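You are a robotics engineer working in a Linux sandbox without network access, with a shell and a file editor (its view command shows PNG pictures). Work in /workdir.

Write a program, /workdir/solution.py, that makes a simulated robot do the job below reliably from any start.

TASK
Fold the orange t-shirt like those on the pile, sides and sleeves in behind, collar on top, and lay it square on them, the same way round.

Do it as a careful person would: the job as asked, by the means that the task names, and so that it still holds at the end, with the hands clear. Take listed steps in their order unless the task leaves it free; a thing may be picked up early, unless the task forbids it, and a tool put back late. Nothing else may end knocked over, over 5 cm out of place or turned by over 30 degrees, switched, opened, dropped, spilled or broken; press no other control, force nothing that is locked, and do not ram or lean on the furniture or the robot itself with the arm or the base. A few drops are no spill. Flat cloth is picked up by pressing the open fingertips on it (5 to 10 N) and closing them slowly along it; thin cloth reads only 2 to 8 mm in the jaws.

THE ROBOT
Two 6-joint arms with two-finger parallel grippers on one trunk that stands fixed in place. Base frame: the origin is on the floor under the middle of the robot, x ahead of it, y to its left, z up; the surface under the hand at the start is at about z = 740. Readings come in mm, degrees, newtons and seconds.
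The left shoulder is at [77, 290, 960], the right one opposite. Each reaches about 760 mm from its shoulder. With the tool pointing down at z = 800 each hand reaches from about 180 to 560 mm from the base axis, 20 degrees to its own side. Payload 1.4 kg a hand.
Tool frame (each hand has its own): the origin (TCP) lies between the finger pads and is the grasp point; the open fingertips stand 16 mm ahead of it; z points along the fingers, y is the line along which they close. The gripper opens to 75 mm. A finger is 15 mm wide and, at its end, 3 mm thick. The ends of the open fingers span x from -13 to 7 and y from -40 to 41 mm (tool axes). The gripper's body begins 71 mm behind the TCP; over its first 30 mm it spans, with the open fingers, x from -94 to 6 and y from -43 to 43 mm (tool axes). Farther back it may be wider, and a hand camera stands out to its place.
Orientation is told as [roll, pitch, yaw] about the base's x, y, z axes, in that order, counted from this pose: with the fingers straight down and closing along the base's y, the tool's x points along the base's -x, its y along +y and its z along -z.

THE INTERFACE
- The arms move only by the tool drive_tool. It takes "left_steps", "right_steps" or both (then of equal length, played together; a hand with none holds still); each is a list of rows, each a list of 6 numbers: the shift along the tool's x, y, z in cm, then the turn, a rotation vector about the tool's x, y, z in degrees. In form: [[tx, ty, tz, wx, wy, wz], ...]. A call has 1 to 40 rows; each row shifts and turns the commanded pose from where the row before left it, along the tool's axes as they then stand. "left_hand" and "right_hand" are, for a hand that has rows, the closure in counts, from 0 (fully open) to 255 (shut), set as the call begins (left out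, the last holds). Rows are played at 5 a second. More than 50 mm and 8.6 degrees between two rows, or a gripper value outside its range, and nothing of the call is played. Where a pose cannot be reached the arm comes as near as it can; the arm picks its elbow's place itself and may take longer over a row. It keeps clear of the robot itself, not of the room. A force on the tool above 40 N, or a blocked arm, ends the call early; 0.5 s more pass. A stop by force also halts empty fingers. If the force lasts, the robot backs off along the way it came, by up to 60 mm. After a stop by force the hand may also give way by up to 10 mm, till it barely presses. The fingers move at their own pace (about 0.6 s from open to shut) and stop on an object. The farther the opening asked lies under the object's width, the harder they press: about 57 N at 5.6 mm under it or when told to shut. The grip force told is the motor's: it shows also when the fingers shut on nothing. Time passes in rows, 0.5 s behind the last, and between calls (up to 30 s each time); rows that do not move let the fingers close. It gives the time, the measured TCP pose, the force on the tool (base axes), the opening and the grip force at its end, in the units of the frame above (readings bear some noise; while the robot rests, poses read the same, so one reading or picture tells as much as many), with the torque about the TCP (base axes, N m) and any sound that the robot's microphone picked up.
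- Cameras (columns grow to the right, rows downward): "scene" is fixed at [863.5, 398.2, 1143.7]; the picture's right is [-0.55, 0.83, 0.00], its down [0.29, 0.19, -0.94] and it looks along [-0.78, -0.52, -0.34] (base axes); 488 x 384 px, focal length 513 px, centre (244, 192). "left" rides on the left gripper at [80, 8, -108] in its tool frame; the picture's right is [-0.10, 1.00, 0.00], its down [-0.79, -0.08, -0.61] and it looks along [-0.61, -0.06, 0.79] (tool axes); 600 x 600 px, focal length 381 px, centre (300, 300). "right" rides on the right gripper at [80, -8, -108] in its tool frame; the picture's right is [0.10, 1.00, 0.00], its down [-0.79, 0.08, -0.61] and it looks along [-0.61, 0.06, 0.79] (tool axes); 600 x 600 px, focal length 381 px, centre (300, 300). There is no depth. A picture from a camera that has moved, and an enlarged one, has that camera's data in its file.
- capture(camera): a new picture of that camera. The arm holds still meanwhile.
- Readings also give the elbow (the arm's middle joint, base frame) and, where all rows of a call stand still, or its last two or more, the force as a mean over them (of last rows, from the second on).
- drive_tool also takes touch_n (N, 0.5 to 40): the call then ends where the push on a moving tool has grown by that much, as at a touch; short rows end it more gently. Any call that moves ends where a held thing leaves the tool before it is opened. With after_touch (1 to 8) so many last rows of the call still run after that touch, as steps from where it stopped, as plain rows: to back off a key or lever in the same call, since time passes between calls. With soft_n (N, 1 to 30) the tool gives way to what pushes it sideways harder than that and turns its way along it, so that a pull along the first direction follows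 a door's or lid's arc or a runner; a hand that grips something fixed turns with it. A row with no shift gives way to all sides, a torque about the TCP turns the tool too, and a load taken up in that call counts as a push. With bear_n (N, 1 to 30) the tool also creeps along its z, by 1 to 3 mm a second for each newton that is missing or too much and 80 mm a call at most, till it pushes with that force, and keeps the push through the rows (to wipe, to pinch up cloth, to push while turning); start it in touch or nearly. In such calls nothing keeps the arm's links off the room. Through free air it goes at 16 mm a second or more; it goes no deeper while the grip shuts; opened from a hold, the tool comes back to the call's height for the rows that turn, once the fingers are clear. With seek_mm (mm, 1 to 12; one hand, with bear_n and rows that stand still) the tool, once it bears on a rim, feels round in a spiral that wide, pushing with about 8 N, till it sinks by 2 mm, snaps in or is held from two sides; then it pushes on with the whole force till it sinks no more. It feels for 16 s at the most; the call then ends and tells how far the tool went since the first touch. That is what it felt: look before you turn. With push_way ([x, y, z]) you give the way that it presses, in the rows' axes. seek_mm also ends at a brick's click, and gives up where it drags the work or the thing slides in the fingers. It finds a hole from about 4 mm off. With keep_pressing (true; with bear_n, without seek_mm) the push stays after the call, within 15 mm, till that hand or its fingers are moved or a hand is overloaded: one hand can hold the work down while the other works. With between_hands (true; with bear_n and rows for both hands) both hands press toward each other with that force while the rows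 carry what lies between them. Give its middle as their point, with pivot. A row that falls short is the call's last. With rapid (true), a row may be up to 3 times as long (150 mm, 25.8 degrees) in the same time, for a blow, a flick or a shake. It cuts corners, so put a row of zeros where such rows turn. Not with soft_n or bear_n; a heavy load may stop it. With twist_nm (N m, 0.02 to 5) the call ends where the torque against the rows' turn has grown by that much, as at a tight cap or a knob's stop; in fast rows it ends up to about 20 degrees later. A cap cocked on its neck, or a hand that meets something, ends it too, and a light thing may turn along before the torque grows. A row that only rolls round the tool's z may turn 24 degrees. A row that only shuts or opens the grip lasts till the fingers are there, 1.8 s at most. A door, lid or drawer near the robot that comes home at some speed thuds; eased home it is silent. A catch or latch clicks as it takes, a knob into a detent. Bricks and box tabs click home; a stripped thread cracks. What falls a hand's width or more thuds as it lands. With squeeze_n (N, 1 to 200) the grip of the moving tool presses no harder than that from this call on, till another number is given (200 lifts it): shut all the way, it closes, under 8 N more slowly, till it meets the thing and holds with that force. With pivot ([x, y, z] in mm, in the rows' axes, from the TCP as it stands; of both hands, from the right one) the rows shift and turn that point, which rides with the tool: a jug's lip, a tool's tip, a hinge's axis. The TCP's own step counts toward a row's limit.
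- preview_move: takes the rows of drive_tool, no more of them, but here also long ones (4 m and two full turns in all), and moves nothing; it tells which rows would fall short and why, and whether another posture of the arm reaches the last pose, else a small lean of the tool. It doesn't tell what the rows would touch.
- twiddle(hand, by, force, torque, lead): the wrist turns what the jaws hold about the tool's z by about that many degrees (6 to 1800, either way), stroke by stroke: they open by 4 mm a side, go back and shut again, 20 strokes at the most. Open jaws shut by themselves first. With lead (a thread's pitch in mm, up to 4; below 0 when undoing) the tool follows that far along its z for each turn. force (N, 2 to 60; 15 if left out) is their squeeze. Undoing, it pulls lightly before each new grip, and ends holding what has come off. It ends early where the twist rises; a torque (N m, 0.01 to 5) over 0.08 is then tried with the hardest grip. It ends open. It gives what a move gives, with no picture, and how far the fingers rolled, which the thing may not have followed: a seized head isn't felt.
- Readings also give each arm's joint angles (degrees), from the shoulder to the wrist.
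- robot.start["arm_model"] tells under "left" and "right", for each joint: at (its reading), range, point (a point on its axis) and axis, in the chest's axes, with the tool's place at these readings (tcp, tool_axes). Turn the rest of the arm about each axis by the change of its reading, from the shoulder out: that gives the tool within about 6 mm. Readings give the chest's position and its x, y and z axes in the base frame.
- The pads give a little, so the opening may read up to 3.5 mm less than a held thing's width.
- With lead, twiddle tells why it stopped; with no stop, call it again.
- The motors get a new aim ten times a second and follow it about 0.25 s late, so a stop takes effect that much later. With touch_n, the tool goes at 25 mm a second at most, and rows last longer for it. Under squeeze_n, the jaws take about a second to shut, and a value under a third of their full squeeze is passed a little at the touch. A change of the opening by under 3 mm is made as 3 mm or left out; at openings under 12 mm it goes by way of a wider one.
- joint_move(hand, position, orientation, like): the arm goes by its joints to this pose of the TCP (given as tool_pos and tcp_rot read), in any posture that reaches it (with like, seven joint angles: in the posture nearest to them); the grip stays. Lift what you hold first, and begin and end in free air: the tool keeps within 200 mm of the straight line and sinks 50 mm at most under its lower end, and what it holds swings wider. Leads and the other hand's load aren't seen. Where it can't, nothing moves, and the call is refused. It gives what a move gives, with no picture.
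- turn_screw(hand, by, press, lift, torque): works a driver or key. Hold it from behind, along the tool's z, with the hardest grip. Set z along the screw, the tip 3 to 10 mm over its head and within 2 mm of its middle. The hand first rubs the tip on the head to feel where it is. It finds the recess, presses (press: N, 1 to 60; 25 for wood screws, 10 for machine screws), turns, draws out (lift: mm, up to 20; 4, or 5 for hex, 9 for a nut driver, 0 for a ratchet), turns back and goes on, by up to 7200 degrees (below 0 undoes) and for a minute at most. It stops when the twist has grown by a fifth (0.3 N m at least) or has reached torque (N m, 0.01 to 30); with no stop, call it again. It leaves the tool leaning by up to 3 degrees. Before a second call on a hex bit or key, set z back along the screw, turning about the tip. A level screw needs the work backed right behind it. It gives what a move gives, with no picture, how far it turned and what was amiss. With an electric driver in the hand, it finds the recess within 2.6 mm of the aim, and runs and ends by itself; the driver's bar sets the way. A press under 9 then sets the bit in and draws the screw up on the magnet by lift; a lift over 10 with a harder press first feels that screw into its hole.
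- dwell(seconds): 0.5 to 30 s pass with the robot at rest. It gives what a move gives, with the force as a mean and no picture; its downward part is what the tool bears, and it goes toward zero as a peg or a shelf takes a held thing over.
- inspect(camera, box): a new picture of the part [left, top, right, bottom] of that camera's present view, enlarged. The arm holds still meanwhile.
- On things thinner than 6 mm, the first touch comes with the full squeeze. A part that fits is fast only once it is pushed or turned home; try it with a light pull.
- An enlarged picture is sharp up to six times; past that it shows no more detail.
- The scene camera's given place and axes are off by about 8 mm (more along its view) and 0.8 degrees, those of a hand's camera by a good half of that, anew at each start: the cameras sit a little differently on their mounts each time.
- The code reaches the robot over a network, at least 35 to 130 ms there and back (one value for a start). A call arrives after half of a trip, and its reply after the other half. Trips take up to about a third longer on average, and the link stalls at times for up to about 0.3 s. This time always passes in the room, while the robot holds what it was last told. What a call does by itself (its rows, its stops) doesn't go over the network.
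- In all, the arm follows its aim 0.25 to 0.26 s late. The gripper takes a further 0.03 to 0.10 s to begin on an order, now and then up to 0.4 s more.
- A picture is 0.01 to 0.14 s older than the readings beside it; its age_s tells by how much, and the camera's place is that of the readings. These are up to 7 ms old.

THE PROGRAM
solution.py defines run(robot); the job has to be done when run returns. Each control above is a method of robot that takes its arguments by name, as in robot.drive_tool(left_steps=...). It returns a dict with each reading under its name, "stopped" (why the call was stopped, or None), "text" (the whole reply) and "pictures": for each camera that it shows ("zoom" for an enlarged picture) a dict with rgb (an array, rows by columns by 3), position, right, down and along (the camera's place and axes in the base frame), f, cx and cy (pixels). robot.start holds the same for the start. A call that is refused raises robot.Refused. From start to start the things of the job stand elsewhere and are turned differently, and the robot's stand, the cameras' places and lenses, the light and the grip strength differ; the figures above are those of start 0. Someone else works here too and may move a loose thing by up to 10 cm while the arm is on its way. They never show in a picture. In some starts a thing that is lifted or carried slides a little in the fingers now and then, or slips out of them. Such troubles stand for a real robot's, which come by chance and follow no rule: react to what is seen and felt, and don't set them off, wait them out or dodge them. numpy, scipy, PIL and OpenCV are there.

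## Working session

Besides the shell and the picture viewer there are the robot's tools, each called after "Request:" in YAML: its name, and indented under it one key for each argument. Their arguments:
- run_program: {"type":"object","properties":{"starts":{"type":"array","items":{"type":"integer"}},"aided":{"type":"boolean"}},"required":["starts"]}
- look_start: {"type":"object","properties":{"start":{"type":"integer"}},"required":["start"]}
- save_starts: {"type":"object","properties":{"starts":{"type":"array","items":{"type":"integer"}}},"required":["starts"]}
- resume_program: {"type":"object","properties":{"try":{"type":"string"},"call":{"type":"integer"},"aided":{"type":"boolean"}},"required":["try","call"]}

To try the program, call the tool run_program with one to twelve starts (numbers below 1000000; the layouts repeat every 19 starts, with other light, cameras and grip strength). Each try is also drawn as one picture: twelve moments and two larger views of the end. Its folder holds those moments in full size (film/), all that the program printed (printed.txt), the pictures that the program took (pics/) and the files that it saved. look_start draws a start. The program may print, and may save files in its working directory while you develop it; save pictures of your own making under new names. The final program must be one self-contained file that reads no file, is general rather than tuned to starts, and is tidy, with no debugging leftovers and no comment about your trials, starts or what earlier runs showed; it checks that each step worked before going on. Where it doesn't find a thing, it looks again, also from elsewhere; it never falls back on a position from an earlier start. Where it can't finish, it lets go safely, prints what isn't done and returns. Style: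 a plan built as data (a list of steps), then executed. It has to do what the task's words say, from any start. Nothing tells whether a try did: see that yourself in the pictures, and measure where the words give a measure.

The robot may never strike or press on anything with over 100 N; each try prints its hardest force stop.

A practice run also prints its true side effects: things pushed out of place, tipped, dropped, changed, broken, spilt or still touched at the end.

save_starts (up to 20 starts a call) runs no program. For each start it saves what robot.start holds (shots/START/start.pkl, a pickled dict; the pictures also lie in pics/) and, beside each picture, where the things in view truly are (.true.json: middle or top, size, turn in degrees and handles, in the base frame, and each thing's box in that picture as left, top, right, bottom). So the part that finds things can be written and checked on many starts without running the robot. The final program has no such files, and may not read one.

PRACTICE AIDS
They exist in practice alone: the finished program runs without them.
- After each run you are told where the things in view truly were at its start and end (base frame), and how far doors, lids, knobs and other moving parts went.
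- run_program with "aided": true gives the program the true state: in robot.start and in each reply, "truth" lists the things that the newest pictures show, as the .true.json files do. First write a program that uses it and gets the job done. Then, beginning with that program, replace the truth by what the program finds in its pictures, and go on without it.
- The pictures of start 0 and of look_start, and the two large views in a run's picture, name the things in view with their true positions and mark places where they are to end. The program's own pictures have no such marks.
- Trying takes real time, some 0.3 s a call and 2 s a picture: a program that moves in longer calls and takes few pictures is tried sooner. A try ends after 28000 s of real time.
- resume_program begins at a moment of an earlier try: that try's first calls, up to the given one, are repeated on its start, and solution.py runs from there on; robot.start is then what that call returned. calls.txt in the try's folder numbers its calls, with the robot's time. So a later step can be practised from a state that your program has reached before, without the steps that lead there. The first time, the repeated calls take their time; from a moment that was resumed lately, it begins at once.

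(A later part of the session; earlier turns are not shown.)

```bash
cd /workdir; cat src/kin.py src/rig.py
```

```text
import collections
import itertools
import math

import cv2
import numpy as np
from scipy import ndimage
from scipy.spatial import cKDTree
from scipy.spatial.distance import cdist
from scipy.spatial.transform import Rotation

# ---------------------------------------------------------------- geometry (mm, degrees)

UP = np.array([0.0, 0.0, 1.0])


def norm(v):
    return np.linalg.norm(v, axis=-1)


def unit(v):
    v = np.asarray(v, float)
    return v / np.maximum(norm(v), 1e-9)[..., None]


def dot(a, b):
    return (a * b).sum(-1)


def wrap(angle, period=360.0):
    return (angle + period / 2) % period - period / 2


def heading(v):
    v = np.asarray(v, float)
    return np.degrees(np.arctan2(v[..., 1], v[..., 0]))


def way(angle):
    return np.stack([np.cos(np.radians(angle)), np.sin(np.radians(angle))], -1)


def across(v):
    return np.stack([-v[..., 1], v[..., 0]], -1)


def at_height(xy, z):
    xy = np.asarray(xy, float)[..., :2]
    return np.concatenate([xy, (np.zeros(xy.shape[:-1]) + z)[..., None]], -1)


def turn(vector):
    return Rotation.from_rotvec(np.asarray(vector, float), degrees=True).as_matrix()


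def turn_of(matrix):
    return Rotation.from_matrix(matrix).as_rotvec(degrees=True)


def grid(*axes):
    return np.stack(np.meshgrid(*axes, indexing="ij"), -1).reshape(-1, len(axes)).astype(float)


def disc(radius):
    size = 2 * int(round(radius)) + 1
    return cv2.getStructuringElement(cv2.MORPH_ELLIPSE, (size, size))


def blur(image, sigma):
    return cv2.GaussianBlur(np.asarray(image, np.float32), (0, 0), sigma)


# ---------------------------------------------------------------- the arms

HANDS = ("left", "right")
SIDE = {"left": 1.0, "right": -1.0}
OTHER = {"left": "right", "right": "left"}
BASE = {hand: np.array([60.0, 300.0 * SIDE[hand], 960.0]) for hand in HANDS}
DOWN = np.diag([-1.0, 1.0, -1.0])
LOW = np.array([-148.0, -60.0, 24.0, -88.0, 12.0, -118.0])
HIGH = np.array([173.0, 118.0, 165.0, 88.0, 168.0, 118.0])
UPPER_ARM, FOREARM, FOREARM_KINK, WRIST = 264.0, 252.2, 13.76, 74.0
TCP = np.array([43.9, 0.0, 166.3])            # from the wrist's centre, in tool axes
TIP = TCP + [3.0, 0.0, 16.0]                  # between the fingertips
LENS = TCP + [80.0, 0.0, -108.0]
FULL_OPENING = 75.0


def attitude(yaw, lean, roll=0.0):
    """Tool axes: fingers down, rolled about themselves, leaned forward, then turned by yaw."""
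    angles = np.stack(np.broadcast_arrays(yaw, -np.asarray(lean, float), roll), -1)
    matrix = Rotation.from_euler("ZYZ", angles.reshape(-1, 3), degrees=True).as_matrix()
    return (matrix @ DOWN).reshape(angles.shape[:-1] + (3, 3))


def links(hand, joints):
    """Shoulder, elbow, wrist joint, wrist centre and tool axes."""
    side = SIDE[hand]
    q = np.moveaxis(np.radians(joints), -1, 0)[..., None]
    out = np.concatenate([np.cos(q[0]), -side * np.sin(q[0]), 0 * q[0]], -1)

    def along(angle):
        return np.sin(angle) * out + np.cos(angle) * UP

    pitch = q[1] + q[2] + q[3]
    shoulder = BASE[hand] + 20.0 * out
    elbow = shoulder + UPPER_ARM * along(q[1])
    wrist = elbow + FOREARM * along(q[1] + q[2] - math.radians(FOREARM_KINK))
    swing = side * (q[4] - math.pi / 2)
    z = np.cos(swing) * along(pitch) + np.sin(swing) * np.cross(UP, out)
    back = -along(pitch - math.pi / 2)
    x = np.cos(q[5]) * back - side * np.sin(q[5]) * np.cross(z, back)
    return shoulder, elbow, wrist, wrist + WRIST * along(pitch), np.stack([x, np.cross(z, x), z], -1)


def pose_of(hand, joints, point=TIP):
    *_, centre, axes = links(hand, joints)
    return centre + axes @ point, axes


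def joints_for(hand, place, axes, point=TIP):
    """Joint angles for a pose; out of reach the elbow comes out beyond its range."""
    side = SIDE[hand]
    w = place - axes @ point - BASE[hand]
    out = unit(w * [1.0, 1.0, 0.0])
    x, z = axes[..., 0], axes[..., 2]
    pitch = np.arctan2(dot(z, out), z[..., 2]) % (2 * math.pi)
    swing = np.arcsin(np.clip(dot(z, np.cross(UP, out)), -1, 1))
    back = np.cos(pitch)[..., None] * out - np.sin(pitch)[..., None] * UP
    roll = np.arctan2(dot(np.cross(back, x), z), dot(back, x))
    u, v = dot(w, out) - 20.0 - WRIST * np.sin(pitch), w[..., 2] - WRIST * np.cos(pitch)
    bend = np.arccos(np.clip((u * u + v * v - UPPER_ARM ** 2 - FOREARM ** 2) / (2 * UPPER_ARM * FOREARM), -1, 1))
    lift = np.arctan2(u, v) - np.arctan2(FOREARM * np.sin(bend), UPPER_ARM + FOREARM * np.cos(bend))
    bend = bend + math.radians(FOREARM_KINK)
    return np.degrees(np.stack([-side * np.arctan2(out[..., 1], out[..., 0]), lift, bend, pitch - lift - bend,
                                math.pi / 2 + side * swing, -side * roll], -1))


def slack(joints):
    return np.minimum(joints - LOW, HIGH - joints).min(-1)


HAND_BALLS = np.array([[0, 0, 0, 42], [0, 0, 50, 36], [0, 0, 90, 48], [25, 35, 100, 26], [25, -35, 100, 26],
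                       [-25, 35, 100, 26], [-25, -35, 100, 26], [35, 15, 135, 24], [35, -15, 135, 24],
                       [44, 0, 165, 20], [75, 0, 50, 14], [130, 0, 50, 24]], float)
BALL_RADII = np.r_[[42.0] * 4, [40.0] * 4, HAND_BALLS[:, 3]]


def balls(hand, joints):
    """Centres of spheres (BALL_RADII) that wrap the arm, the gripper and its camera."""
    shoulder, elbow, wrist, centre, axes = links(hand, joints)
    arm = [a + (b - a) * k for a, b in ((shoulder, elbow), (elbow, wrist)) for k in (0.25, 0.5, 0.75, 1.0)]
    tool = centre[..., None, :] + np.einsum("...ij,kj->...ki", axes, HAND_BALLS[:, :3])
    return np.concatenate([np.stack(arm, -2), tool], -2)


def arms_gap(joints):
    a, b = (balls(hand, joints[hand]) for hand in HANDS)
    return (norm(a[..., :, None, :] - b[..., None, :, :]) - BALL_RADII[:, None] - BALL_RADII).min((-1, -2))


def trunk_distance(points):
    """Distance from the beam that carries the arms and from the post on it."""
    beam = norm(np.maximum(np.abs(points - [10.0, 0.0, 860.0]) - [135.0, 385.0, 35.0], 0))
    return np.minimum(beam, norm(points[..., :2]) - 45.0)


def trunk_gap(hand, joints):
    return (trunk_distance(balls(hand, joints)) - BALL_RADII)[..., 6:].min(-1)


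def outward(hand, place):
    return heading(np.asarray(place)[..., :2] - BASE[hand][:2])


def distance(hand, place):
    return norm(np.asarray(place)[..., :2] - BASE[hand][:2])


# ---------------------------------------------------------------- moving

class Trouble(Exception):
    """A step did not work out; the plan decides how to go on."""


ROW_TIME, ROW_TURN, TRAVEL_SPEED = 0.2, 7.4, 210.0
FRICTION_LAG = np.array([0.17, 0.55, 0.35, 0.25, 0.35, 0.35])
ARMS_GAP, TRUNK_GAP, FLOOR_GAP = 62.0, 42.0, 9.0
TWISTS_AND_LEANS = grid(np.arange(-180, 180, 15), [-62, -45, -30, -15, 0, 8, 16, 24, 31, 38, 44, 55, 67, 80, 95, 110])
BULKY = np.r_[4:15, 18, 19]                   # the balls from the forearm on, without the fingers


def through(points, pieces=12):
    """A finely drawn polyline through the given points."""
    points = np.asarray(points, float)
    ticks = np.linspace(0, len(points) - 1, (len(points) - 1) * pieces + 1)
    return np.column_stack([np.interp(ticks, np.arange(len(points)), column) for column in points.T])


def rows_of(tracks, speed):
    """Resamples finely drawn joint tracks into rows that all hands play together."""
    span = 0.0
    for hand, track in tracks.items():
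        place, axes = pose_of(hand, track, TCP)
        turned = norm(turn_of(axes[:-1].transpose(0, 2, 1) @ axes[1:]))
        span = np.maximum(span, np.maximum(norm(np.diff(place, axis=0)) / (speed * ROW_TIME), turned / ROW_TURN))
    clock = np.r_[0.0, np.cumsum(span + 1e-6)]
    ticks = np.linspace(0, clock[-1], math.ceil(clock[-1]) + 1)[1:]
    return {hand: np.column_stack([np.interp(ticks, clock, q) for q in track.T]) for hand, track in tracks.items()}


class Postures:
    """The ways in which a hand can reach a waypoint: x, y, z, the wanted yaw and how much that matters."""

    def __init__(self, hand, waypoint, floor):
        twist, lean = TWISTS_AND_LEANS.T
        joints = joints_for(hand, waypoint[:3], attitude(waypoint[3] + twist, lean))
        fits = np.flatnonzero(slack(joints) > 4.0)
        spheres = balls(hand, joints[fits])[:, BULKY]
        room = np.minimum((spheres[..., 2] - BALL_RADII[BULKY] - floor(spheres)).min(1) - FLOOR_GAP,
                          trunk_gap(hand, joints[fits]) - TRUNK_GAP)
        fits = fits[room > 0]
        if not len(fits):
            raise Trouble(f"the {hand} hand cannot reach {np.round(waypoint[:3])}")
        self.joints = joints[fits]
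        self.spheres = balls(hand, self.joints)[:, 2:].astype(np.float32)
        strain = 0.1 * (lean[fits] / 45) ** 2 + 0.5 / slack(self.joints)
        twists = [np.abs(wrap(twist[fits] + flip)) for flip in (0, 180)]
        self.costs = [strain + waypoint[4] * ((twist / 45) ** 2 + 2000 * (twist > 100)) for twist in twists]

    def gaps(self, other):
        apart = cdist(self.spheres.reshape(-1, 3), other.spheres.transpose(1, 0, 2).reshape(-1, 3))
        apart = (apart.reshape(self.spheres.shape[:2] + (-1,)) - BALL_RADII[2:, None]).min(1)
        return (apart.reshape(len(apart), -1, len(other.joints)) - BALL_RADII[2:, None]).min(1)

    def steps_from(self, other):
        return (cdist(self.joints, other.joints, "sqeuclidean") / 45 ** 2).astype(np.float32)


def plan_tracks(paths, floor, start=None):
    """The cheapest joint tracks along the hands' waypoints that keep the arms apart, and their cost."""
    options = [[Postures(hand, waypoint, floor) for waypoint in path] for hand, path in paths.items()]
    for hand, line in zip(paths if start else (), options):
        line[0].costs = [cost + (norm(line[0].joints - start[hand]) / 20) ** 2 for cost in line[0].costs]
    crowding = [np.maximum(0, ARMS_GAP - both[0].gaps(both[1])) ** 2 / 12 if len(both) == 2 else 0.0
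                for both in zip(*options)]
    steps = [[after.steps_from(before) for before, after in zip(line, line[1:])] for line in options]
    best = None
    for flips in np.ndindex((2,) * len(paths)):
        totals = []
        for k, both in enumerate(zip(*options)):
            total = totals[-1] if k else 0.0
            if k and len(both) == 1:
                total = (steps[0][k - 1] + total).min(1)
            elif k:
                rows, columns = (np.argsort(total.min(axis))[:40] for axis in (1, 0))
                total = (steps[0][k - 1][:, rows, None] + total[np.ix_(rows, columns)]).min(1)
                total = (total[:, :, None] + steps[1][k - 1].T[columns]).min(1)
            totals.append(total + crowding[k] + sum(np.ix_(*(one.costs[flip] for one, flip in zip(both, flips)))))
        if best is None or totals[-1].min() < best[-1].min():
            best = totals
    if best[-1].min() > 100:
        raise Trouble("the hands would wring the cloth or meet each other")
    picks = []
    for k in reversed(range(len(best))):
        onward = sum(np.ix_(*(line[k][pick] for line, pick in zip(steps, picks[0])))) if picks else 0.0
        picks.insert(0, np.unravel_index((best[k] + onward).argmin(), best[k].shape))
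    tracks = {hand: np.array([one.joints[pick[i]] for one, pick in zip(options[i], picks)]) for i, hand in enumerate(paths)}
    if len(tracks) == 2 and arms_gap({hand: through(track, 3) for hand, track in tracks.items()}).min() < ARMS_GAP - 12:
        raise Trouble("the arms would be in each other's way")
    return tracks, best[-1].min()


class Rig:
    """The robot, moved in calibrated coordinates."""

    def __init__(self, robot):
        self.robot, self.reply = robot, robot.start
        self.calibration = Calibration()
        self.order, self.aim, self.trend = {}, {}, {}
        self.take_readings_as_orders(HANDS)

    @property
    def table_z(self):
        return self.calibration.table_z

    def read_pose(self, hand):
        axes = Rotation.from_euler("xyz", self.reply[hand + "_tcp_rot"], degrees=True).as_matrix() @ DOWN
        return np.array(self.reply[hand + "_tool_pos"], float), axes

    def read_joints(self, hand):
        return joints_for(hand, *self.read_pose(hand), TCP)

    def corrected(self, hand, joints):
        return joints + self.calibration.joint_error(hand, joints)

    def joints(self, hand):
        """The true joint angles that the hand was last sent to."""
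        return self.corrected(hand, self.aim[hand])

    def held(self, hands):
        return {hand: self.joints(hand) for hand in hands}

    def tip(self, hand):
        return pose_of(hand, self.corrected(hand, self.read_joints(hand)))[0]

    def width(self, hand):
        return self.reply[hand + "_gripper_width"]

    def force(self, hand):
        return np.array(self.reply.get(hand + "_mean force", self.reply[hand + "_ft_force"]), float)

    def take_readings_as_orders(self, hands):
        for hand in hands:
            self.order[hand], self.aim[hand], self.trend[hand] = self.read_pose(hand), self.read_joints(hand), np.zeros(6)

    def step_to(self, hand, joints):
        """The row that takes the hand's order to true joint angles, ahead of friction."""
        error = self.calibration.joint_error
        aim = joints - error(hand, joints - error(hand, joints))
        self.trend[hand], self.aim[hand] = np.clip(self.trend[hand] + aim - self.aim[hand], -1, 1), aim
        place, axes = self.order[hand]
        goal = pose_of(hand, np.clip(aim + FRICTION_LAG * self.trend[hand], LOW, HIGH), TCP)
        shift, turned = axes.T @ (goal[0] - place), turn_of(axes.T @ goal[1])
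        share = 1 / max(1, norm(shift) / 49.8, norm(turned) / 8.55)
        self.order[hand] = place + axes @ shift * share, axes @ turn(turned * share)
        return (np.r_[shift / 10, turned] * share).tolist()

    def drive(self, steps, opening=None, **options):
        """Plays rows; False if one of them fell short."""
        for hand, rows in steps.items():
            options[hand + "_steps"] = rows
            if opening is not None:
                options[hand + "_hand"] = int(round(255 * (1 - opening / FULL_OPENING)))
        try:
            self.reply = self.robot.drive_tool(**options)
            fault = self.reply["stopped"]
        except self.robot.Refused as refusal:
            fault = str(refusal)
        short = any("out of reach" in key for key in self.reply)
        if fault or short:
            self.take_readings_as_orders(steps)
        if fault:
            raise Trouble(f"a move was cut short: {fault}")
        return not short

    def play(self, rows, opening=None, **options):
        """Drives the hands through rows of joint angles, going on past a row that falls a little short."""
        count, first, shortfalls = len(next(iter(rows.values()))), 0, 0
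        while first < count:
            batch = {hand: joints[first:first + 40] for hand, joints in rows.items()}
            if self.drive({hand: [self.step_to(hand, q) for q in batch[hand]] for hand in rows}, opening, **options):
                first += 40
                continue
            shortfalls += 1
            first += 1 + sum(norm(batch[hand] - self.joints(hand)) for hand in rows).argmin()
            if shortfalls > 5:
                raise Trouble("the arms cannot follow their way")

    def follow(self, tracks, speed=TRAVEL_SPEED, opening=None, **options):
        """Drives the hands from where they are along tracks of joint angles."""
        tracks = {hand: through(np.vstack([self.joints(hand), track]), 6) for hand, track in tracks.items()}
        self.play(rows_of(tracks, speed), opening, **options)

    def travel(self, goals, opening=None):
        """Takes empty hands to joint angles, keeping clear of each other, the trunk and the cloth."""
        now = {hand: self.joints(hand) for hand in HANDS}
        end = {hand: goals.get(hand, now[hand]) for hand in HANDS}
        best = None
        for detours in grid(range(4), range(4)).astype(int):
            tracks, gaps = {}, []
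            for hand, detour in zip(HANDS, detours):
                middle = (now[hand] + end[hand]) / 2
                middle += ([0] * 6, [0, -12, -5, 0, 0, 0], [-18, -14, 0, 0, 0, 0], [-40, -25, 5, 0, 0, 0])[detour]
                tracks[hand] = through([now[hand], middle, end[hand]])
                low = (balls(hand, tracks[hand])[..., 2] - BALL_RADII).min(1)
                gaps += [trunk_gap(hand, tracks[hand]), 35.0 + low - min(low[0], low[-1], self.table_z + 110)]
            gaps.append(arms_gap(tracks) - 30.0)
            fault = sum(max(0.0, min(30.0, gap[0], gap[-1]) - gap.min()) for gap in gaps)
            if best is None or fault + detours.sum() < best[0]:
                best = fault + detours.sum(), tracks
            if best[0] < 1:
                break
        self.play(rows_of(best[1], TRAVEL_SPEED), opening)

    def set_fingers(self, hands, opening):
        self.drive({hand: [[0.0] * 6] for hand in hands}, opening)

    def shot_of(self, hand, picture):
        shot = Shot(hand, picture, self.read_joints(hand))
        shot.hide_balls(balls(OTHER[hand], self.read_joints(OTHER[hand])), BALL_RADII + 8)
        self.calibration.add(shot, self.width(hand) > FULL_OPENING - 1)
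        return shot

    def shoot(self, hand):
        return self.shot_of(hand, self.robot.capture(camera=hand)["pictures"][hand])
```

```bash
cd /workdir; cat src/look.py src/shirt.py
```

```text
# ---------------------------------------------------------------- looking at the table

CAMERA_AXES = np.array([[0.0, -0.79, -0.61], [1.0, 0.0, 0.0], [0.0, -0.61, 0.79]])


def view_quality(hand, joints, spots):
    """How well the hand's camera would see each spot, from 0 to 1."""
    lens, axes = pose_of(hand, joints, LENS)
    rays = spots - lens[:, None]
    v = rays @ (axes @ turn([0, 0, 5.7 * SIDE[hand]]) @ CAMERA_AXES)
    x, y = v[..., 0] / np.maximum(v[..., 2], 1), v[..., 1] / np.maximum(v[..., 2], 1)
    seen = (np.abs(x) < 0.74) & (y > -0.74) & (y < -0.22 + np.maximum(np.abs(x) - 0.42, 0))
    return seen * (unit(rays)[..., 2] ** 2)


def viewpoint(rig, hand, spots, seen, other):
    """Joint angles from which the hand adds most to what is seen of the spots."""
    chance = np.random.default_rng(0)
    low, high = np.array([-100, -30, 45, 20, 35, -110]), np.array([85, 60, 120, 80, 145, 110])
    joints, now = chance.uniform(low, high, (1200, 6)), rig.joints(hand)
    for scatter in (12.0, 7.0, 4.0, 2.0):
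        quality = view_quality(hand, joints, spots)
        tip = pose_of(hand, joints)[0]
        score = (np.maximum(quality, seen) + 0.25 * quality).mean(1) - np.abs(joints - now).max(1) / 1500
        score -= np.maximum(0, rig.table_z + 200 - tip[:, 2]) / 100
        top = np.argsort(-score)[:250]
        gap = np.minimum(arms_gap({hand: joints[top], OTHER[hand]: other}), trunk_gap(hand, joints[top]))
        best = joints[top[np.argsort(np.maximum(0, 70 - gap) / 100 - score[top])[:25]]]
        joints = np.r_[best, np.clip(np.repeat(best, 20, 0) + chance.normal(0, scatter, (500, 6)), low, high)]
    return best[0]


ASIDE = np.array([-5.0, -22.0, 100.0, 78.0, 90.0, 0.0])
OVERLOOK = np.array([40.0, -15.0, 90.0, 80.0, 122.0, -110.0])


def look_at(rig, places):
    """One shot of the places from each hand."""
    spots = at_height(places, rig.table_z)
    first = min(HANDS, key=lambda hand: abs(distance(hand, spots.mean(0)) - 480))
    goals = {first: viewpoint(rig, first, spots, 0.0, ASIDE)}
    goals[OTHER[first]] = viewpoint(rig, OTHER[first], spots, view_quality(first, goals[first][None], spots), goals[first])
    rig.travel(goals, FULL_OPENING)
    return [shot for shot in map(rig.shoot, HANDS) if shot.trusted]


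def around(centre, radius):
    offsets = grid(np.linspace(-1, 1, 9), np.linspace(-1, 1, 9))
    return np.asarray(centre)[:2] + offsets[norm(offsets) < 1.1] * radius


class TopView:
    """Shots joined into one view from straight above, leaving out what a box with the hidden corners covers."""

    def __init__(self, shots, chart, z, hidden=None):
        self.chart = chart
        self.rgb = np.zeros(chart.shape + (3,), np.uint8)
        self.table, self.cloth = np.zeros(chart.shape, bool), np.zeros(chart.shape, bool)
        best = np.zeros(chart.shape, np.float32)
        for shot in shots:
            steep = shot.steepness() * (True if hidden is None else ~shot.silhouette(hidden))
            kinds = np.dstack([*colours(shot.rgb), steep > 0]).astype(np.float32)
            rgb, steep, kinds = shot.laid_on(chart, z, shot.rgb, steep, kinds)
            inside = kinds[..., 2] > 0.99
            better = inside & (steep > best)
            self.rgb[better], best[better] = rgb[better], steep[better]
            self.cloth |= inside & (kinds[..., 0] > 0.5)
            self.table |= inside & (kinds[..., 1] > 0.5)
        self.cloth &= ~self.table
        self.seen = best > 0
        red, _, blue = cv2.split(blur(self.rgb, 0.8) + 1)
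        patch = np.ones((int(36 / chart.step),) * 2, np.uint8)
        self.ink = (self.seen & ~self.table & (red < 0.72 * cv2.morphologyEx(red, cv2.MORPH_CLOSE, patch))
                    & (blue / red > 1.3 * cv2.morphologyEx(blue / red, cv2.MORPH_OPEN, patch)))


def chart_around(centre, radius, step=1.0):
    return Chart(np.asarray(centre) - radius, np.asarray(centre) + radius, step)


def parts_of(mask, chart, least_area):
    """The connected parts of a mask with their holes filled, largest first."""
    contours = cv2.findContours(mask.astype(np.uint8), cv2.RETR_EXTERNAL, cv2.CHAIN_APPROX_NONE)[0]
    return [cv2.fillPoly(np.zeros(mask.shape, np.uint8), [contour], 1) > 0
            for contour in sorted(contours, key=cv2.contourArea, reverse=True)
            if cv2.contourArea(contour) * chart.step ** 2 > least_area]


class Table:
    """The table top, as far as it has been seen."""

    def __init__(self, shots, z):
        view = TopView(shots, TABLE_CHART, z)
        parts = parts_of(cv2.morphologyEx(view.table.astype(np.uint8), cv2.MORPH_OPEN, disc(4)), TABLE_CHART, 50000)
        if not parts:
            raise Trouble("the table is not to be seen")
        top = cv2.fillPoly(np.zeros(TABLE_CHART.shape, np.uint8), [cv2.convexHull(np.argwhere(parts[0].T))], 1)
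        self.depth = (ndimage.distance_transform_edt(top) - ndimage.distance_transform_edt(1 - top)) * TABLE_CHART.step

    def inside(self, places):
        """How far the places lie inside the table's edge."""
        return TABLE_CHART.read(self.depth, places)


# ---------------------------------------------------------------- the shirt as seen from above
# Places on a shirt are (down, side): mm from the collar's tips toward the hem, and to the left of its middle.

def mirrored(half):
    half = np.array(half, float)
    return np.vstack([half, half[::-1] * [1, -1]])


OUTLINE = mirrored([[11, 0], [9, 38], [0, 54], [15, 66], [48, 134], [114, 248], [187, 200], [174, 161], [424, 157]])
EYE = np.array([[101.0, 33.0], [131.0, 46.5], [131.0, 18.0]])
PRINT = [EYE, EYE * [1, -1], mirrored([[135, 0], [147, 6.5]]),
         mirrored([[164, 14], [171, 25], [160, 35], [153, 55], [183, 38], [192, 16], [183, 9]])]
PRINT_MIDDLE, MIDDLE = np.array([150.0, 0.0]), np.array([212.0, 0.0])
STRIP_SIDE, RIM_STEP, PRINT_FOUND = 88.0, 5.0, 0.62


class Frame:
    """A shirt's own axes on the table; the heading points toward its collar."""

    def __init__(self, place, angle, own=(0.0, 0.0)):
        self.angle, self.up, self.left = float(angle), way(angle), across(way(angle))
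        self.axes = np.array([-self.up, self.left])
        self.origin = np.asarray(place, float)[:2] - np.asarray(own) @ self.axes

    def place(self, own):
        return self.origin + np.asarray(own, float) @ self.axes

    def own(self, places):
        return (np.asarray(places)[..., :2] - self.origin) @ self.axes.T


def find_print(ink, chart):
    """The frame in which the chest print matches the dark pixels best, and how well (0 to 1)."""
    def stencil(angle, step):
        patch = Chart((-75 - step / 2,) * 2, (72, 72), step)
        frame = Frame((0, 0), angle, PRINT_MIDDLE)
        return blur(sum(patch.fill(frame.place(shape)) for shape in PRINT), 2.0 / step)

    def best_of(image, high, step, angles):
        found = []
        for angle in angles:
            mark = stencil(angle, step)
            score = 2 * cv2.matchTemplate(image, mark, cv2.TM_CCORR) / (
                cv2.matchTemplate(image ** 2, np.ones_like(mark), cv2.TM_CCORR) + (mark ** 2).sum())
            found.append((score.max(), angle, high - 72 - step * np.array(np.unravel_index(score.argmax(), score.shape))))
        return max(found, key=lambda one: one[0])

    image, high = np.pad(blur(ink, 2.0 / chart.step), 100), chart.high + 100 * chart.step
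    _, angle, place = best_of(image[::3, ::3], high, 3 * chart.step, range(0, 360, 8))
    row, column = np.maximum((high - place - 82) / chart.step, 0).astype(int)
    size = int(168 / chart.step)
    score, angle, place = best_of(image[row:row + size, column:column + size], high - chart.step * np.array([row, column]),
                                  chart.step, angle + np.arange(-7, 7.1, 0.5))
    return Frame(place, wrap(angle), PRINT_MIDDLE), float(score)


def rim_of(mask, chart):
    """Points round a mask's outer edge, evenly spaced, and the outward normal at each."""
    contour = max(cv2.findContours(mask.astype(np.uint8), cv2.RETR_EXTERNAL, cv2.CHAIN_APPROX_NONE)[0], key=len)
    line = ndimage.gaussian_filter1d(chart.place(contour[:, 0]), 3.0 / chart.step, axis=0, mode="wrap")
    length = np.r_[0.0, np.cumsum(norm(np.diff(line, axis=0)))]
    points = np.column_stack([np.interp(np.arange(0, length[-1], RIM_STEP), length, column) for column in line.T])
    return points, -across(unit(np.roll(points, -1, 0) - np.roll(points, 1, 0)))


def turned(points, angle):
    return points @ np.array([way(angle), across(way(angle))])


def fit_outline(rim, normals, guess, folded):
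    """The frame near the guess in which the rim best follows the outline of a flat shirt with those sides folded."""
    chart = chart_around((0, 0), 300)
    shape = chart.fill(Frame((0, 0), 0, MIDDLE).place(OUTLINE))
    for side in folded:
        shape &= side * chart.places()[..., 1] < STRIP_SIDE
    outline, outward_normals = rim_of(shape, chart)
    tree, place, angle = cKDTree(np.c_[rim, 25 * normals]), guess.place(MIDDLE), guess.angle
    for tolerance in (16.0, 12.0, 9.0, 9.0):
        arms = turned(outline, angle)
        gap, nearest = tree.query(np.c_[place + arms, 25 * turned(outward_normals, angle)])
        weight, normal = np.exp(-0.5 * (gap / tolerance) ** 2), normals[nearest]
        slopes = np.c_[normal, np.radians(dot(across(arms), normal))]
        change = np.linalg.solve(slopes.T * weight @ slopes + 3 * np.eye(3),
                                 slopes.T * weight @ dot(rim[nearest] - place - arms, normal))
        place, angle = place + change[:2], angle + change[2]
    return Frame(place, wrap(angle), MIDDLE)


class Cloth:
    """One patch of orange cloth in a top view."""

    def __init__(self, view, mask, folded=()):
        self.view, self.chart, self.mask = view, view.chart, mask
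        self.rim, self.normals = rim_of(mask, self.chart)
        self.middle = self.chart.place(np.argwhere(mask).mean(0)[::-1])
        self.depth = cv2.distanceTransform(mask.astype(np.uint8), cv2.DIST_L2, 5) * self.chart.step
        ink = view.ink & (self.depth > 8)
        self.front_up = ink.sum() * self.chart.step ** 2 > 600
        self.print_frame, self.print_score = find_print(ink, self.chart)
        self.frame = fit_outline(self.rim, self.normals, self.print_frame, folded) if self.print_score > PRINT_FOUND else None

    @property
    def print_offset(self):
        return self.frame.own(self.print_frame.place(PRINT_MIDDLE)) - PRINT_MIDDLE

    def unseen_rim(self):
        return self.rim[~self.chart.read(self.view.seen, self.rim + 8 * self.normals)]

    def inset(self, depth):
        """Points that lie that far inside the rim."""
        return np.vstack([rim_of(part, self.chart)[0] for part in parts_of(self.depth > depth, self.chart, 100)])

    def span(self, frame, axis, at):
        """Where the cloth begins and ends along one axis of a frame, on a line at that value of the other."""
        own = np.moveaxis(np.meshgrid(np.arange(-330.0, 520.0), at + np.arange(-8, 9, 4)), 0, -1)
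        inside = self.chart.read(self.mask, frame.place(own[..., ::-1] if axis else own))
        return np.median([line[on, 0][[0, -1]] if on.any() else [np.nan] * 2 for line, on in zip(own, inside)], 0)

    def ends(self, side):
        return self.span(self.frame, 0, side)

    def edge(self, side, down):
        """How far the cloth reaches out to one side (1 or -1)."""
        return side * self.span(self.frame, 1, down)[int(side > 0)]


def patches_of(view, table):
    """Masks of the patches of cloth on the table, largest first."""
    solid = cv2.morphologyEx(view.cloth.astype(np.uint8), cv2.MORPH_CLOSE, disc(14 / view.chart.step)) > 0
    mask = (view.cloth | solid & ~view.table) & (table.inside(view.chart.places()) > -6)
    return parts_of(cv2.morphologyEx(mask.astype(np.uint8), cv2.MORPH_OPEN, disc(2)), view.chart, 6000)


class Pile:
    """The folded shirts: a box in the frame of the top one's print."""

    def __init__(self, shots, guess, table, table_z):
        self.bottom, self.top = table_z, table_z + 35.0
        for _ in range(2):
            sightings = self.sightings(shots, guess)
            if not sightings:
                raise Trouble("the pile is not to be seen")
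            self.top += self.rise(sightings)
        self.frame = self.sightings(shots, guess)[0][1]
        view, below = (TopView(shots, chart_around(guess, 260), z) for z in (self.top - 4, table_z + 8))
        view.table |= below.table
        view.cloth &= ~view.table
        face = Cloth(view, max(patches_of(view, table), key=lambda mask: view.chart.read(mask, self.frame.place(PRINT_MIDDLE))))
        self.box = np.array([np.mean([face.span(self.frame, 0, side) for side in (-50, 50)], 0),
                             np.mean([face.span(self.frame, 1, down) for down in (60, 120, 180)], 0)])

    def sightings(self, shots, guess):
        """The camera's place and the print's frame for each shot that shows it, from the nearest on."""
        found = []
        for shot in sorted(shots, key=lambda shot: norm(shot.position[:2] - guess)):
            view = TopView([shot], chart_around(guess, 220), self.top)
            near_cloth = cv2.erode(cv2.dilate(view.cloth.astype(np.uint8), disc(20)), disc(28)) > 0
            frame, score = find_print(view.ink & near_cloth, view.chart)
            if score > PRINT_FOUND:
                found.append((shot.position, frame))
        return found

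    def rise(self, sightings):
        """How far above the assumed top the lines of sight to the print meet."""
        spots = np.array([frame.place(PRINT_MIDDLE) for _, frame in sightings])
        lenses = np.array([lens for lens, _ in sightings])
        slants = (lenses[:, :2] - spots) / (lenses[:, 2:] - self.top)
        slants -= slants.mean(0)
        return -(slants * spots).sum() / ((slants ** 2).sum() + 0.01)

    def follow(self, shots):
        """Takes note if the shots show that the pile has been shifted."""
        for _, frame in self.sightings(shots, self.middle)[:1]:
            shift, turn_by = norm(frame.place(PRINT_MIDDLE) - self.frame.place(PRINT_MIDDLE)), abs(wrap(frame.angle - self.frame.angle))
            if shift < 130 and turn_by < 30 and (shift > 10 or turn_by > 4):
                self.frame = frame

    @property
    def middle(self):
        return self.frame.place(self.box.mean(1))

    @property
    def size(self):
        return np.ptp(self.box, axis=1)

    def corners(self, margin):
        level = self.frame.place(grid(*(self.box + [-margin, margin])))
        return np.vstack([at_height(level, self.bottom), at_height(level, self.top)])

    def gap(self, places):
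        """How far the places lie outside the pile."""
        out = np.abs(self.frame.own(places) - self.box.mean(1)) - self.size / 2
        return norm(np.maximum(out, 0)) + np.minimum(out.max(-1), 0)

    def floor(self, places):
        return np.where(self.gap(places) < 30, self.top, self.bottom)
```

```bash
cd /workdir; ls dev; cat dev/mk.sh dev/harness.py dev/hooks.py dev/x3.py dev/r1.py dev/t15.py dev/sum.sh dev/folds.sh dev/lg.sh dev/ed.py
```

```text
arm0.py
cal1.py
cal2.py
dry.py
e2.py
e3.py
e4.py
e5.py
ed.py
fake.py
fin.py
folds.sh
harness.py
hooks.py
kin_old.py
last.sh
lg.sh
m0.pkl
m1.pkl
m11.pkl
m15.pkl
m17.pkl
m4.pkl
mk.sh
n0.pkl
n1.pkl
n11.pkl
n15.pkl
n17.pkl
n4.pkl
r1.py
reach.py
reach2.py
rig_old.py
sheet.py
sk0.py
sk1.py
sk1_v1.py
src_v1
src_v2
src_v3
src_v4
sum.sh
t1.py
t10.py
t11.py
t12.py
t13.py
t14.py
t15.py
t2.py
t3.py
t4.py
t5.py
t6.py
t7.py
t8.py
t9.py
tips.py
u.py
views.py
x3.py
cd /workdir; cat src/kin.py src/cal.py src/rig.py src/look.py src/shirt.py src/carry.py src/job.py src/plan.py dev/harness.py dev/hooks.py - > solution.py

# ---- dev harness
import pickle,time,os,traceback,builtins
np.set_printoptions(suppress=True,linewidth=200,precision=1)
_T0=time.time(); _N=[0]; _TAG=['']; _RIG=[None]
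def log(*a):
    with open('log.txt','a') as f: builtins.print(*a,file=f)
def tag(t): _TAG[0]=t; log('##',t)
def stance_of(hand, joints):
    place, axes = pose_of(hand, joints)
    yaw = heading(axes[:, 1]) - 90.0
    yaw = outward(hand, place) + wrap(yaw - outward(hand, place))
    return np.r_[place, yaw, math.degrees(math.atan2(axes[:2, 2] @ way(yaw), -axes[2, 2]))]
class Spy:
    def __init__(s,robot):
        s.r=robot;s.Refused=robot.Refused;s.start=robot.start;s.last=robot.start;s.calls=0;s.tr=None;s.note(s.start)
    def note(s,r):
        for t in r.get('truth') or []:
            if t['name'].startswith('orange'): s.tr=t
    def drive_tool(s,**k):
        r=s.r.drive_tool(**k);s.last=r;s.calls+=1;s.note(r)
        o=f"{s.calls} real {time.time()-_T0:.0f} sim {r['time_s']} {(r['stopped'] or '')[:90]}"
        for h in HANDS:
            if h+'_steps' in k:
                g=_RIG[0];g.reply=r
                o+=f" | {h[0]}{len(k[h+'_steps'])} {np.round(stance_of(h,g.corrected(h,g.read_joints(h)))).astype(int)} miss {np.round(pose_of(h,g.joints(h))[0]-g.tip(h)).astype(int)} F {g.force(h)} w {g.width(h)}"
        log(o,*[f'{a}={b}' for a,b in k.items() if a[:4] not in('left','righ')],*[f'{a}: {b}' for a,b in r.items() if not a.startswith(('left_','right_','chest')) and 'joints allow' not in a and a not in('stopped','text','time_s','truth','pictures')])
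        return r
    def keep(s,r,cam,key):
        s.calls+=1;s.note(r)
        return r
    def capture(s,camera): return s.keep(s.r.capture(camera=camera),camera,camera)
    def inspect(s,camera,box): return s.keep(s.r.inspect(camera=camera,box=box),camera,'zoom')
    def joint_move(s,**k):
        r=s.r.joint_move(**k);s.last=r;s.calls+=1;s.note(r);log(s.calls,'joint_move',r['time_s'],r[k['hand']+'_tool_pos'],k);return r
    def dwell(s,**k):
        r=s.r.dwell(**k);s.last=r;s.calls+=1;s.note(r);return r
_V=[0]
def show(im,name=''):
    cv2.imwrite(f'view_{_V[0]:02d}_{name}.png',im[:,:,::-1]);_V[0]+=1
# ---- dev hooks
START=int(os.getcwd().split('start')[-1].split('_')[0]) if 'start' in os.getcwd() else 0
VAR=START//19
class _P(pickle.Pickler):
    def persistent_id(s,o):
        if isinstance(o,type) and globals().get(o.__name__) is o and o.__module__==Rig.__module__: return ('cls',o.__name__)
        if isinstance(o,(Spy,Grain)): return ('none',)
class _U(pickle.Unpickler):
    def persistent_load(s,p): return globals()[p[1]] if p[0]=='cls' else None
def dump(o,f):
    import gzip
    with gzip.open(f,'wb',1) as g: _P(g).dump(o)
def undump(f):
    import gzip
    return _U(gzip.open(f)).load()
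def save(job):
    r=job.rig.robot;c=job.rig.calibration;keep=[(s.rgb,s.clear) for s in c.shots];rp=job.rig.reply;job.rig.reply={k:v for k,v in rp.items() if k!='pictures'}
    for s in c.shots: s.rgb=None
    dump((job,r.calls,r.tr),f'state_{r.calls:03d}.pkl');job.rig.reply=rp
    for s,k in zip(c.shots,keep): s.rgb=k[0]
def load_state(run,call):
    job,calls,tr=undump(f'/workdir/runs/{run}/state_{call:03d}.pkl');c=job.rig.calibration
    for s in c.shots: s.rgb=cv2.imread(s.file)
    c.grains=[Grain(s,c.table_z) for s in c.shots];return job,calls,tr
def resume(robot,run,call,folded=None):
    job,calls,tr=load_state(run,call);robot=job.rig.robot=Spy(robot);robot.calls=calls;robot.tr=tr;_RIG[0]=job.rig;_JOB[0]=job;job.folded=folded or job.folded;return job
_JOB=[None]
def hook(cls,name):
    def deco(f):
        old=getattr(cls,name);setattr(cls,name,lambda *a,**k:f(old,*a,**k))
    return deco
@hook(Rig,'shot_of')
def _(old,s,h,p):
    x=old(s,h,p);x.file=os.path.abspath(f'shot_{len(s.calibration.shots):03d}.png');cv2.imwrite(x.file,x.rgb);return x
@hook(Job,'__init__')
def _(old,s,robot):
    old(s,Spy(robot));_RIG[0]=s.rig;_JOB[0]=s
def draw(job,view,frame=None,name=''):
    im=view.rgb.copy();ch=view.chart;t=job.rig.robot.tr
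    for p in grid(range(0,1000,100),range(-800,800,100)): cv2.drawMarker(im,tuple(ch.pixel(p).astype(int).tolist()),(0,0,255) if p[0]==500 and p[1]==0 else (0,0,0),0,8,2)
    if frame is not None: cv2.polylines(im,[ch.pixel(frame.place(OUTLINE)).astype(np.int32)],True,(0,0,255),1)
    if job.pile: cv2.polylines(im,[ch.pixel(job.pile.corners(0)[[0,1,3,2]]).astype(np.int32)],True,(255,255,0),1)
    if t:
        for i,p in enumerate(t['own_corners']+[t['neck']]): cv2.putText(im,'hHsSn'[i],tuple((ch.pixel(p)+[-5,5]).astype(int).tolist()),0,.6,(255,255,255),2)
    show(im,f'{job.rig.robot.calls}{name}')
@hook(Job,'look')
def _(old,s,*a):
    old(s,*a);c=s.shirt;t=s.rig.robot.tr or {}
    log('LOOK',s.rig.robot.calls,_TAG[0][2:8],'mid',*((c.frame.place(MIDDLE),round(c.frame.angle)) if c.frame else (c.middle,)),'front',int(c.front_up),'print',round(c.print_score,2),'open',t.get('lies_open'),'top',t.get('top_z'),'held',s.edges_held[-1:],'band',int(s.band_is_flat()),
        *(['\n  ends',*[c.ends(b).round() for b in(-68,-54,0,54,68)],'edges',*[c.span(c.frame,1,a).round() for a in range(60,410,80)],'pr',c.frame.own(c.print_frame.place(PRINT_MIDDLE))] if c.frame else []))
    draw(s,c.view,c.frame,_TAG[0][2:8]);save(s)
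@hook(Job,'survey')
def _(old,s):
    try: old(s)
    finally:
        p=s.pile
        if p: log('PILE',p.middle,p.frame.angle,p.box.ravel(),round(p.top,1),'table',round(s.z,1),'WORK',*((s.work_place.place(MIDDLE),s.work_place.angle) if s.work_place else ()))
        if not s.shirt: save(s)
@hook(Carry,'pick_up')
def _(old,s,rig,op):
    log('CARRY cost',round(float(s.cost),1),s.pinches)
    for i in s.marks: log('   ',*[np.round(stance_of(h,t[i])).astype(int) for h,t in s.tracks.items()])
    old(s,rig,op);log('PICKED',[rig.width(h) for h in s.tracks])
def peek(rig,cams=('scene',)):
    for c in cams: show(rig.robot.capture(camera=c)['pictures'][c]['rgb'],'p'+c[0])
def final_view(job):
    draw(job,TopView(job.final,chart_around(job.pile.middle,200,.5),job.pile.top+12),None,'final');log('FINAL',job.rig.robot.tr)
def print(*a,**k): builtins.print(*a,**k);a and str(a[0]).startswith(('Trouble','Not done','The shirt')) and log('TROUBLE',*a)
def go(job,limit=9,until=None):
    for _ in range(limit):
        left=list(itertools.takewhile(lambda step: not step.is_done(job), PLAN[::-1]))[::-1]
        if not left or left[0].action is until: return True
        name=left[0].action.__name__
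        tag(f"  {name.replace('fold_','').ljust(6,'_')} real {time.time()-_T0:.0f}")
        job.attempt(getattr(Job,name))
import copy
def table_pile(job,frame):
    p=copy.copy(job.pile);p.frame=frame;p.top=job.z;return p
def packet_view(job,centre,z,name):
    shots=look_at(job.rig,around(centre,190));v=TopView(shots,chart_around(centre,200,.5),z+22);draw(job,v,None,name);log('FINAL',name,job.rig.robot.tr)
    v=TopView(shots,chart_around(centre,200),z+12,job.pile.corners(9) if z<760 else None);c=Cloth(v,patches_of(v,job.table)[0]);c.frame=c.print_frame
    log('PACKET',name,c.frame.place(PRINT_MIDDLE),round(c.frame.angle,1),'ends',*[c.ends(b).round() for b in(-70,-54,0,54,70)],'edges',*[c.span(c.frame,1,a).round() for a in(40,80,120,160,200)])
    job.packet=c;save(job);return c
def x3(job,inset,opening,pile,stretch=12,speed=140):
    shirt,rig=job.shirt,job.rig;log('X3 variant',inset,opening,stretch,speed)
    down=shirt.ends(0)[0]-11+job.pile.size[0]+8
    places={hand:shirt.frame.place([down,SIDE[hand]*(shirt.edge(SIDE[hand],down)-inset)]) for hand in HANDS}
    st=[station(places,job.z,3),station(moved(places,0,stretch/2),job.z+110,1),station(moved(places,0,stretch),job.z+265,0.6)]
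    carry=Carry(st+laying_way(st[-1][4],pile),job.pile.floor)
    carry.pick_up(rig,opening);carry.go_to(rig,2,speed);peek(rig)
    carry.go_to(rig,3,speed);carry.lay_down(rig)
    return packet_view(job,pile.middle,pile.top,'x3')
def one_hand(job,c,hand,inset=22,opening=56):
    rig,pile=job.rig,job.pile;f=c.frame
    p=f.place([c.ends(0)[1]-inset,c.span(f,1,170).mean()])
    def st(p,z,a,care): return np.r_[p,z,a+90,0,0,care]
    ss=[st(p,job.z,f.angle,3),st(p+40*f.up,job.z+110,f.angle,1),st(p+120*f.up,job.z+265,f.angle,1)]
    for down,h in((15,250),(2,205),(85,128),(155,58),(192,26)):
        ss.append(st(within_reach(hand,pile.frame.place([down,0]),pile.top+h,-pile.frame.up),pile.top+h,pile.frame.angle,1))
    carry=Carry(ss,pile.floor,0,(hand,));carry.pick_up(rig,opening);carry.go_to(rig,2,140);peek(rig);carry.go_to(rig,3,140);carry.lay_down(rig)
    packet_view(job,pile.middle,pile.top,'one')
def run(robot):
    job=Job(robot)
    if not go(job,10,Job.fold_and_lay): return
    far=START%19 in(1,4,11,17,8,5)
    c=x3(job,37,68,table_pile(job,Frame(job.shirt.frame.place([90,0]),job.shirt.frame.angle)) if far else job.pile)
    if far: one_hand(job,c,'right')
import os,glob,sys;os.chdir('/tmp')
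exec(open('/workdir/solution.py').read());print=builtins.print
for r,c in (('41',47),('43',44),('46',48),('55',45),('40',90),('47',29),('39',47)):
    j,_,tr=undump(f'/workdir/runs/027_start{r}/state_{c:03d}.pkl');print(r,j.shirt.frame and j.shirt.frame.angle,j.shirt.print_score,j.edges_held)
    z=j.z;above=np.array([430.,55])
    for n,(e,pl) in enumerate(j.holds()):
        try: o=Carry([station(pl,z,1),station(pl,z+150,.1),station(abreast(above,90,norm(pl['left']-pl['right'])-20),z+465,.5)],j.pile.floor,90).cost
        except Trouble as t: o=t
        print('  ',e,pl['left'],pl['right'],o)
        if not isinstance(o,Trouble): break
# usage: sum.sh RUN  -> short log of each try
cd /workdir; for d in $(ls -d runs/$1* | sort -t t -k3 -n); do echo "=== $d"; grep -h "${2:-^LOOK\|^PILE\|^TROUBLE\|^PICKED\|^FINAL}" $d/log.txt | cut -c1-${W:-170}; done
cd /workdir; for d in $(ls -d runs/$1* | sort -t t -k3 -n); do echo == $d; grep -h -A1 "^LOOK [0-9]* \(first\|second\)" $d/log.txt | grep -v '^--' | paste - - | sed 's/front.*open//; s/top.*band/b/; s/\. / /g; s/\.\]/]/g; s/  */ /g; s/\[ /[/g; s/LOOK //; s/ mid//' | cut -c1-220;  grep -h '^TROUBLE\|^PACKET' $d/log.txt | sed 's/\. / /g; s/\.\]/]/g; s/  */ /g; s/\[ /[/g'; grep -A70 ^X3 $d/log.txt | grep PICKED; done
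# usage: lg.sh RUN_startN from to  -> log between call numbers
awk -v a=$2 -v b=$3 '/^[0-9]+ real/{n=$1} n>=a-3&&n<=b&&!(/^[0-9]+ real/&&n<a)' /workdir/runs/$1/log.txt | sed 's/real [0-9]* //; s/  */ /g; s/\[ /[/g; s/miss \[[^]]*\] //g' | cut -c1-${W:-200}
def sub(f,a,b):
    f='/workdir/'+f;s=open(f).read();assert s.count(a)==1,(f,a,s.count(a));open(f,'w').write(s.replace(a,b))
def cut(f,a,b,new=''):
    f='/workdir/'+f;s=open(f).read();i=s.index(a);j=s.index(b,i) if b else len(s);open(f,'w').write(s[:i]+new+s[j:])
```

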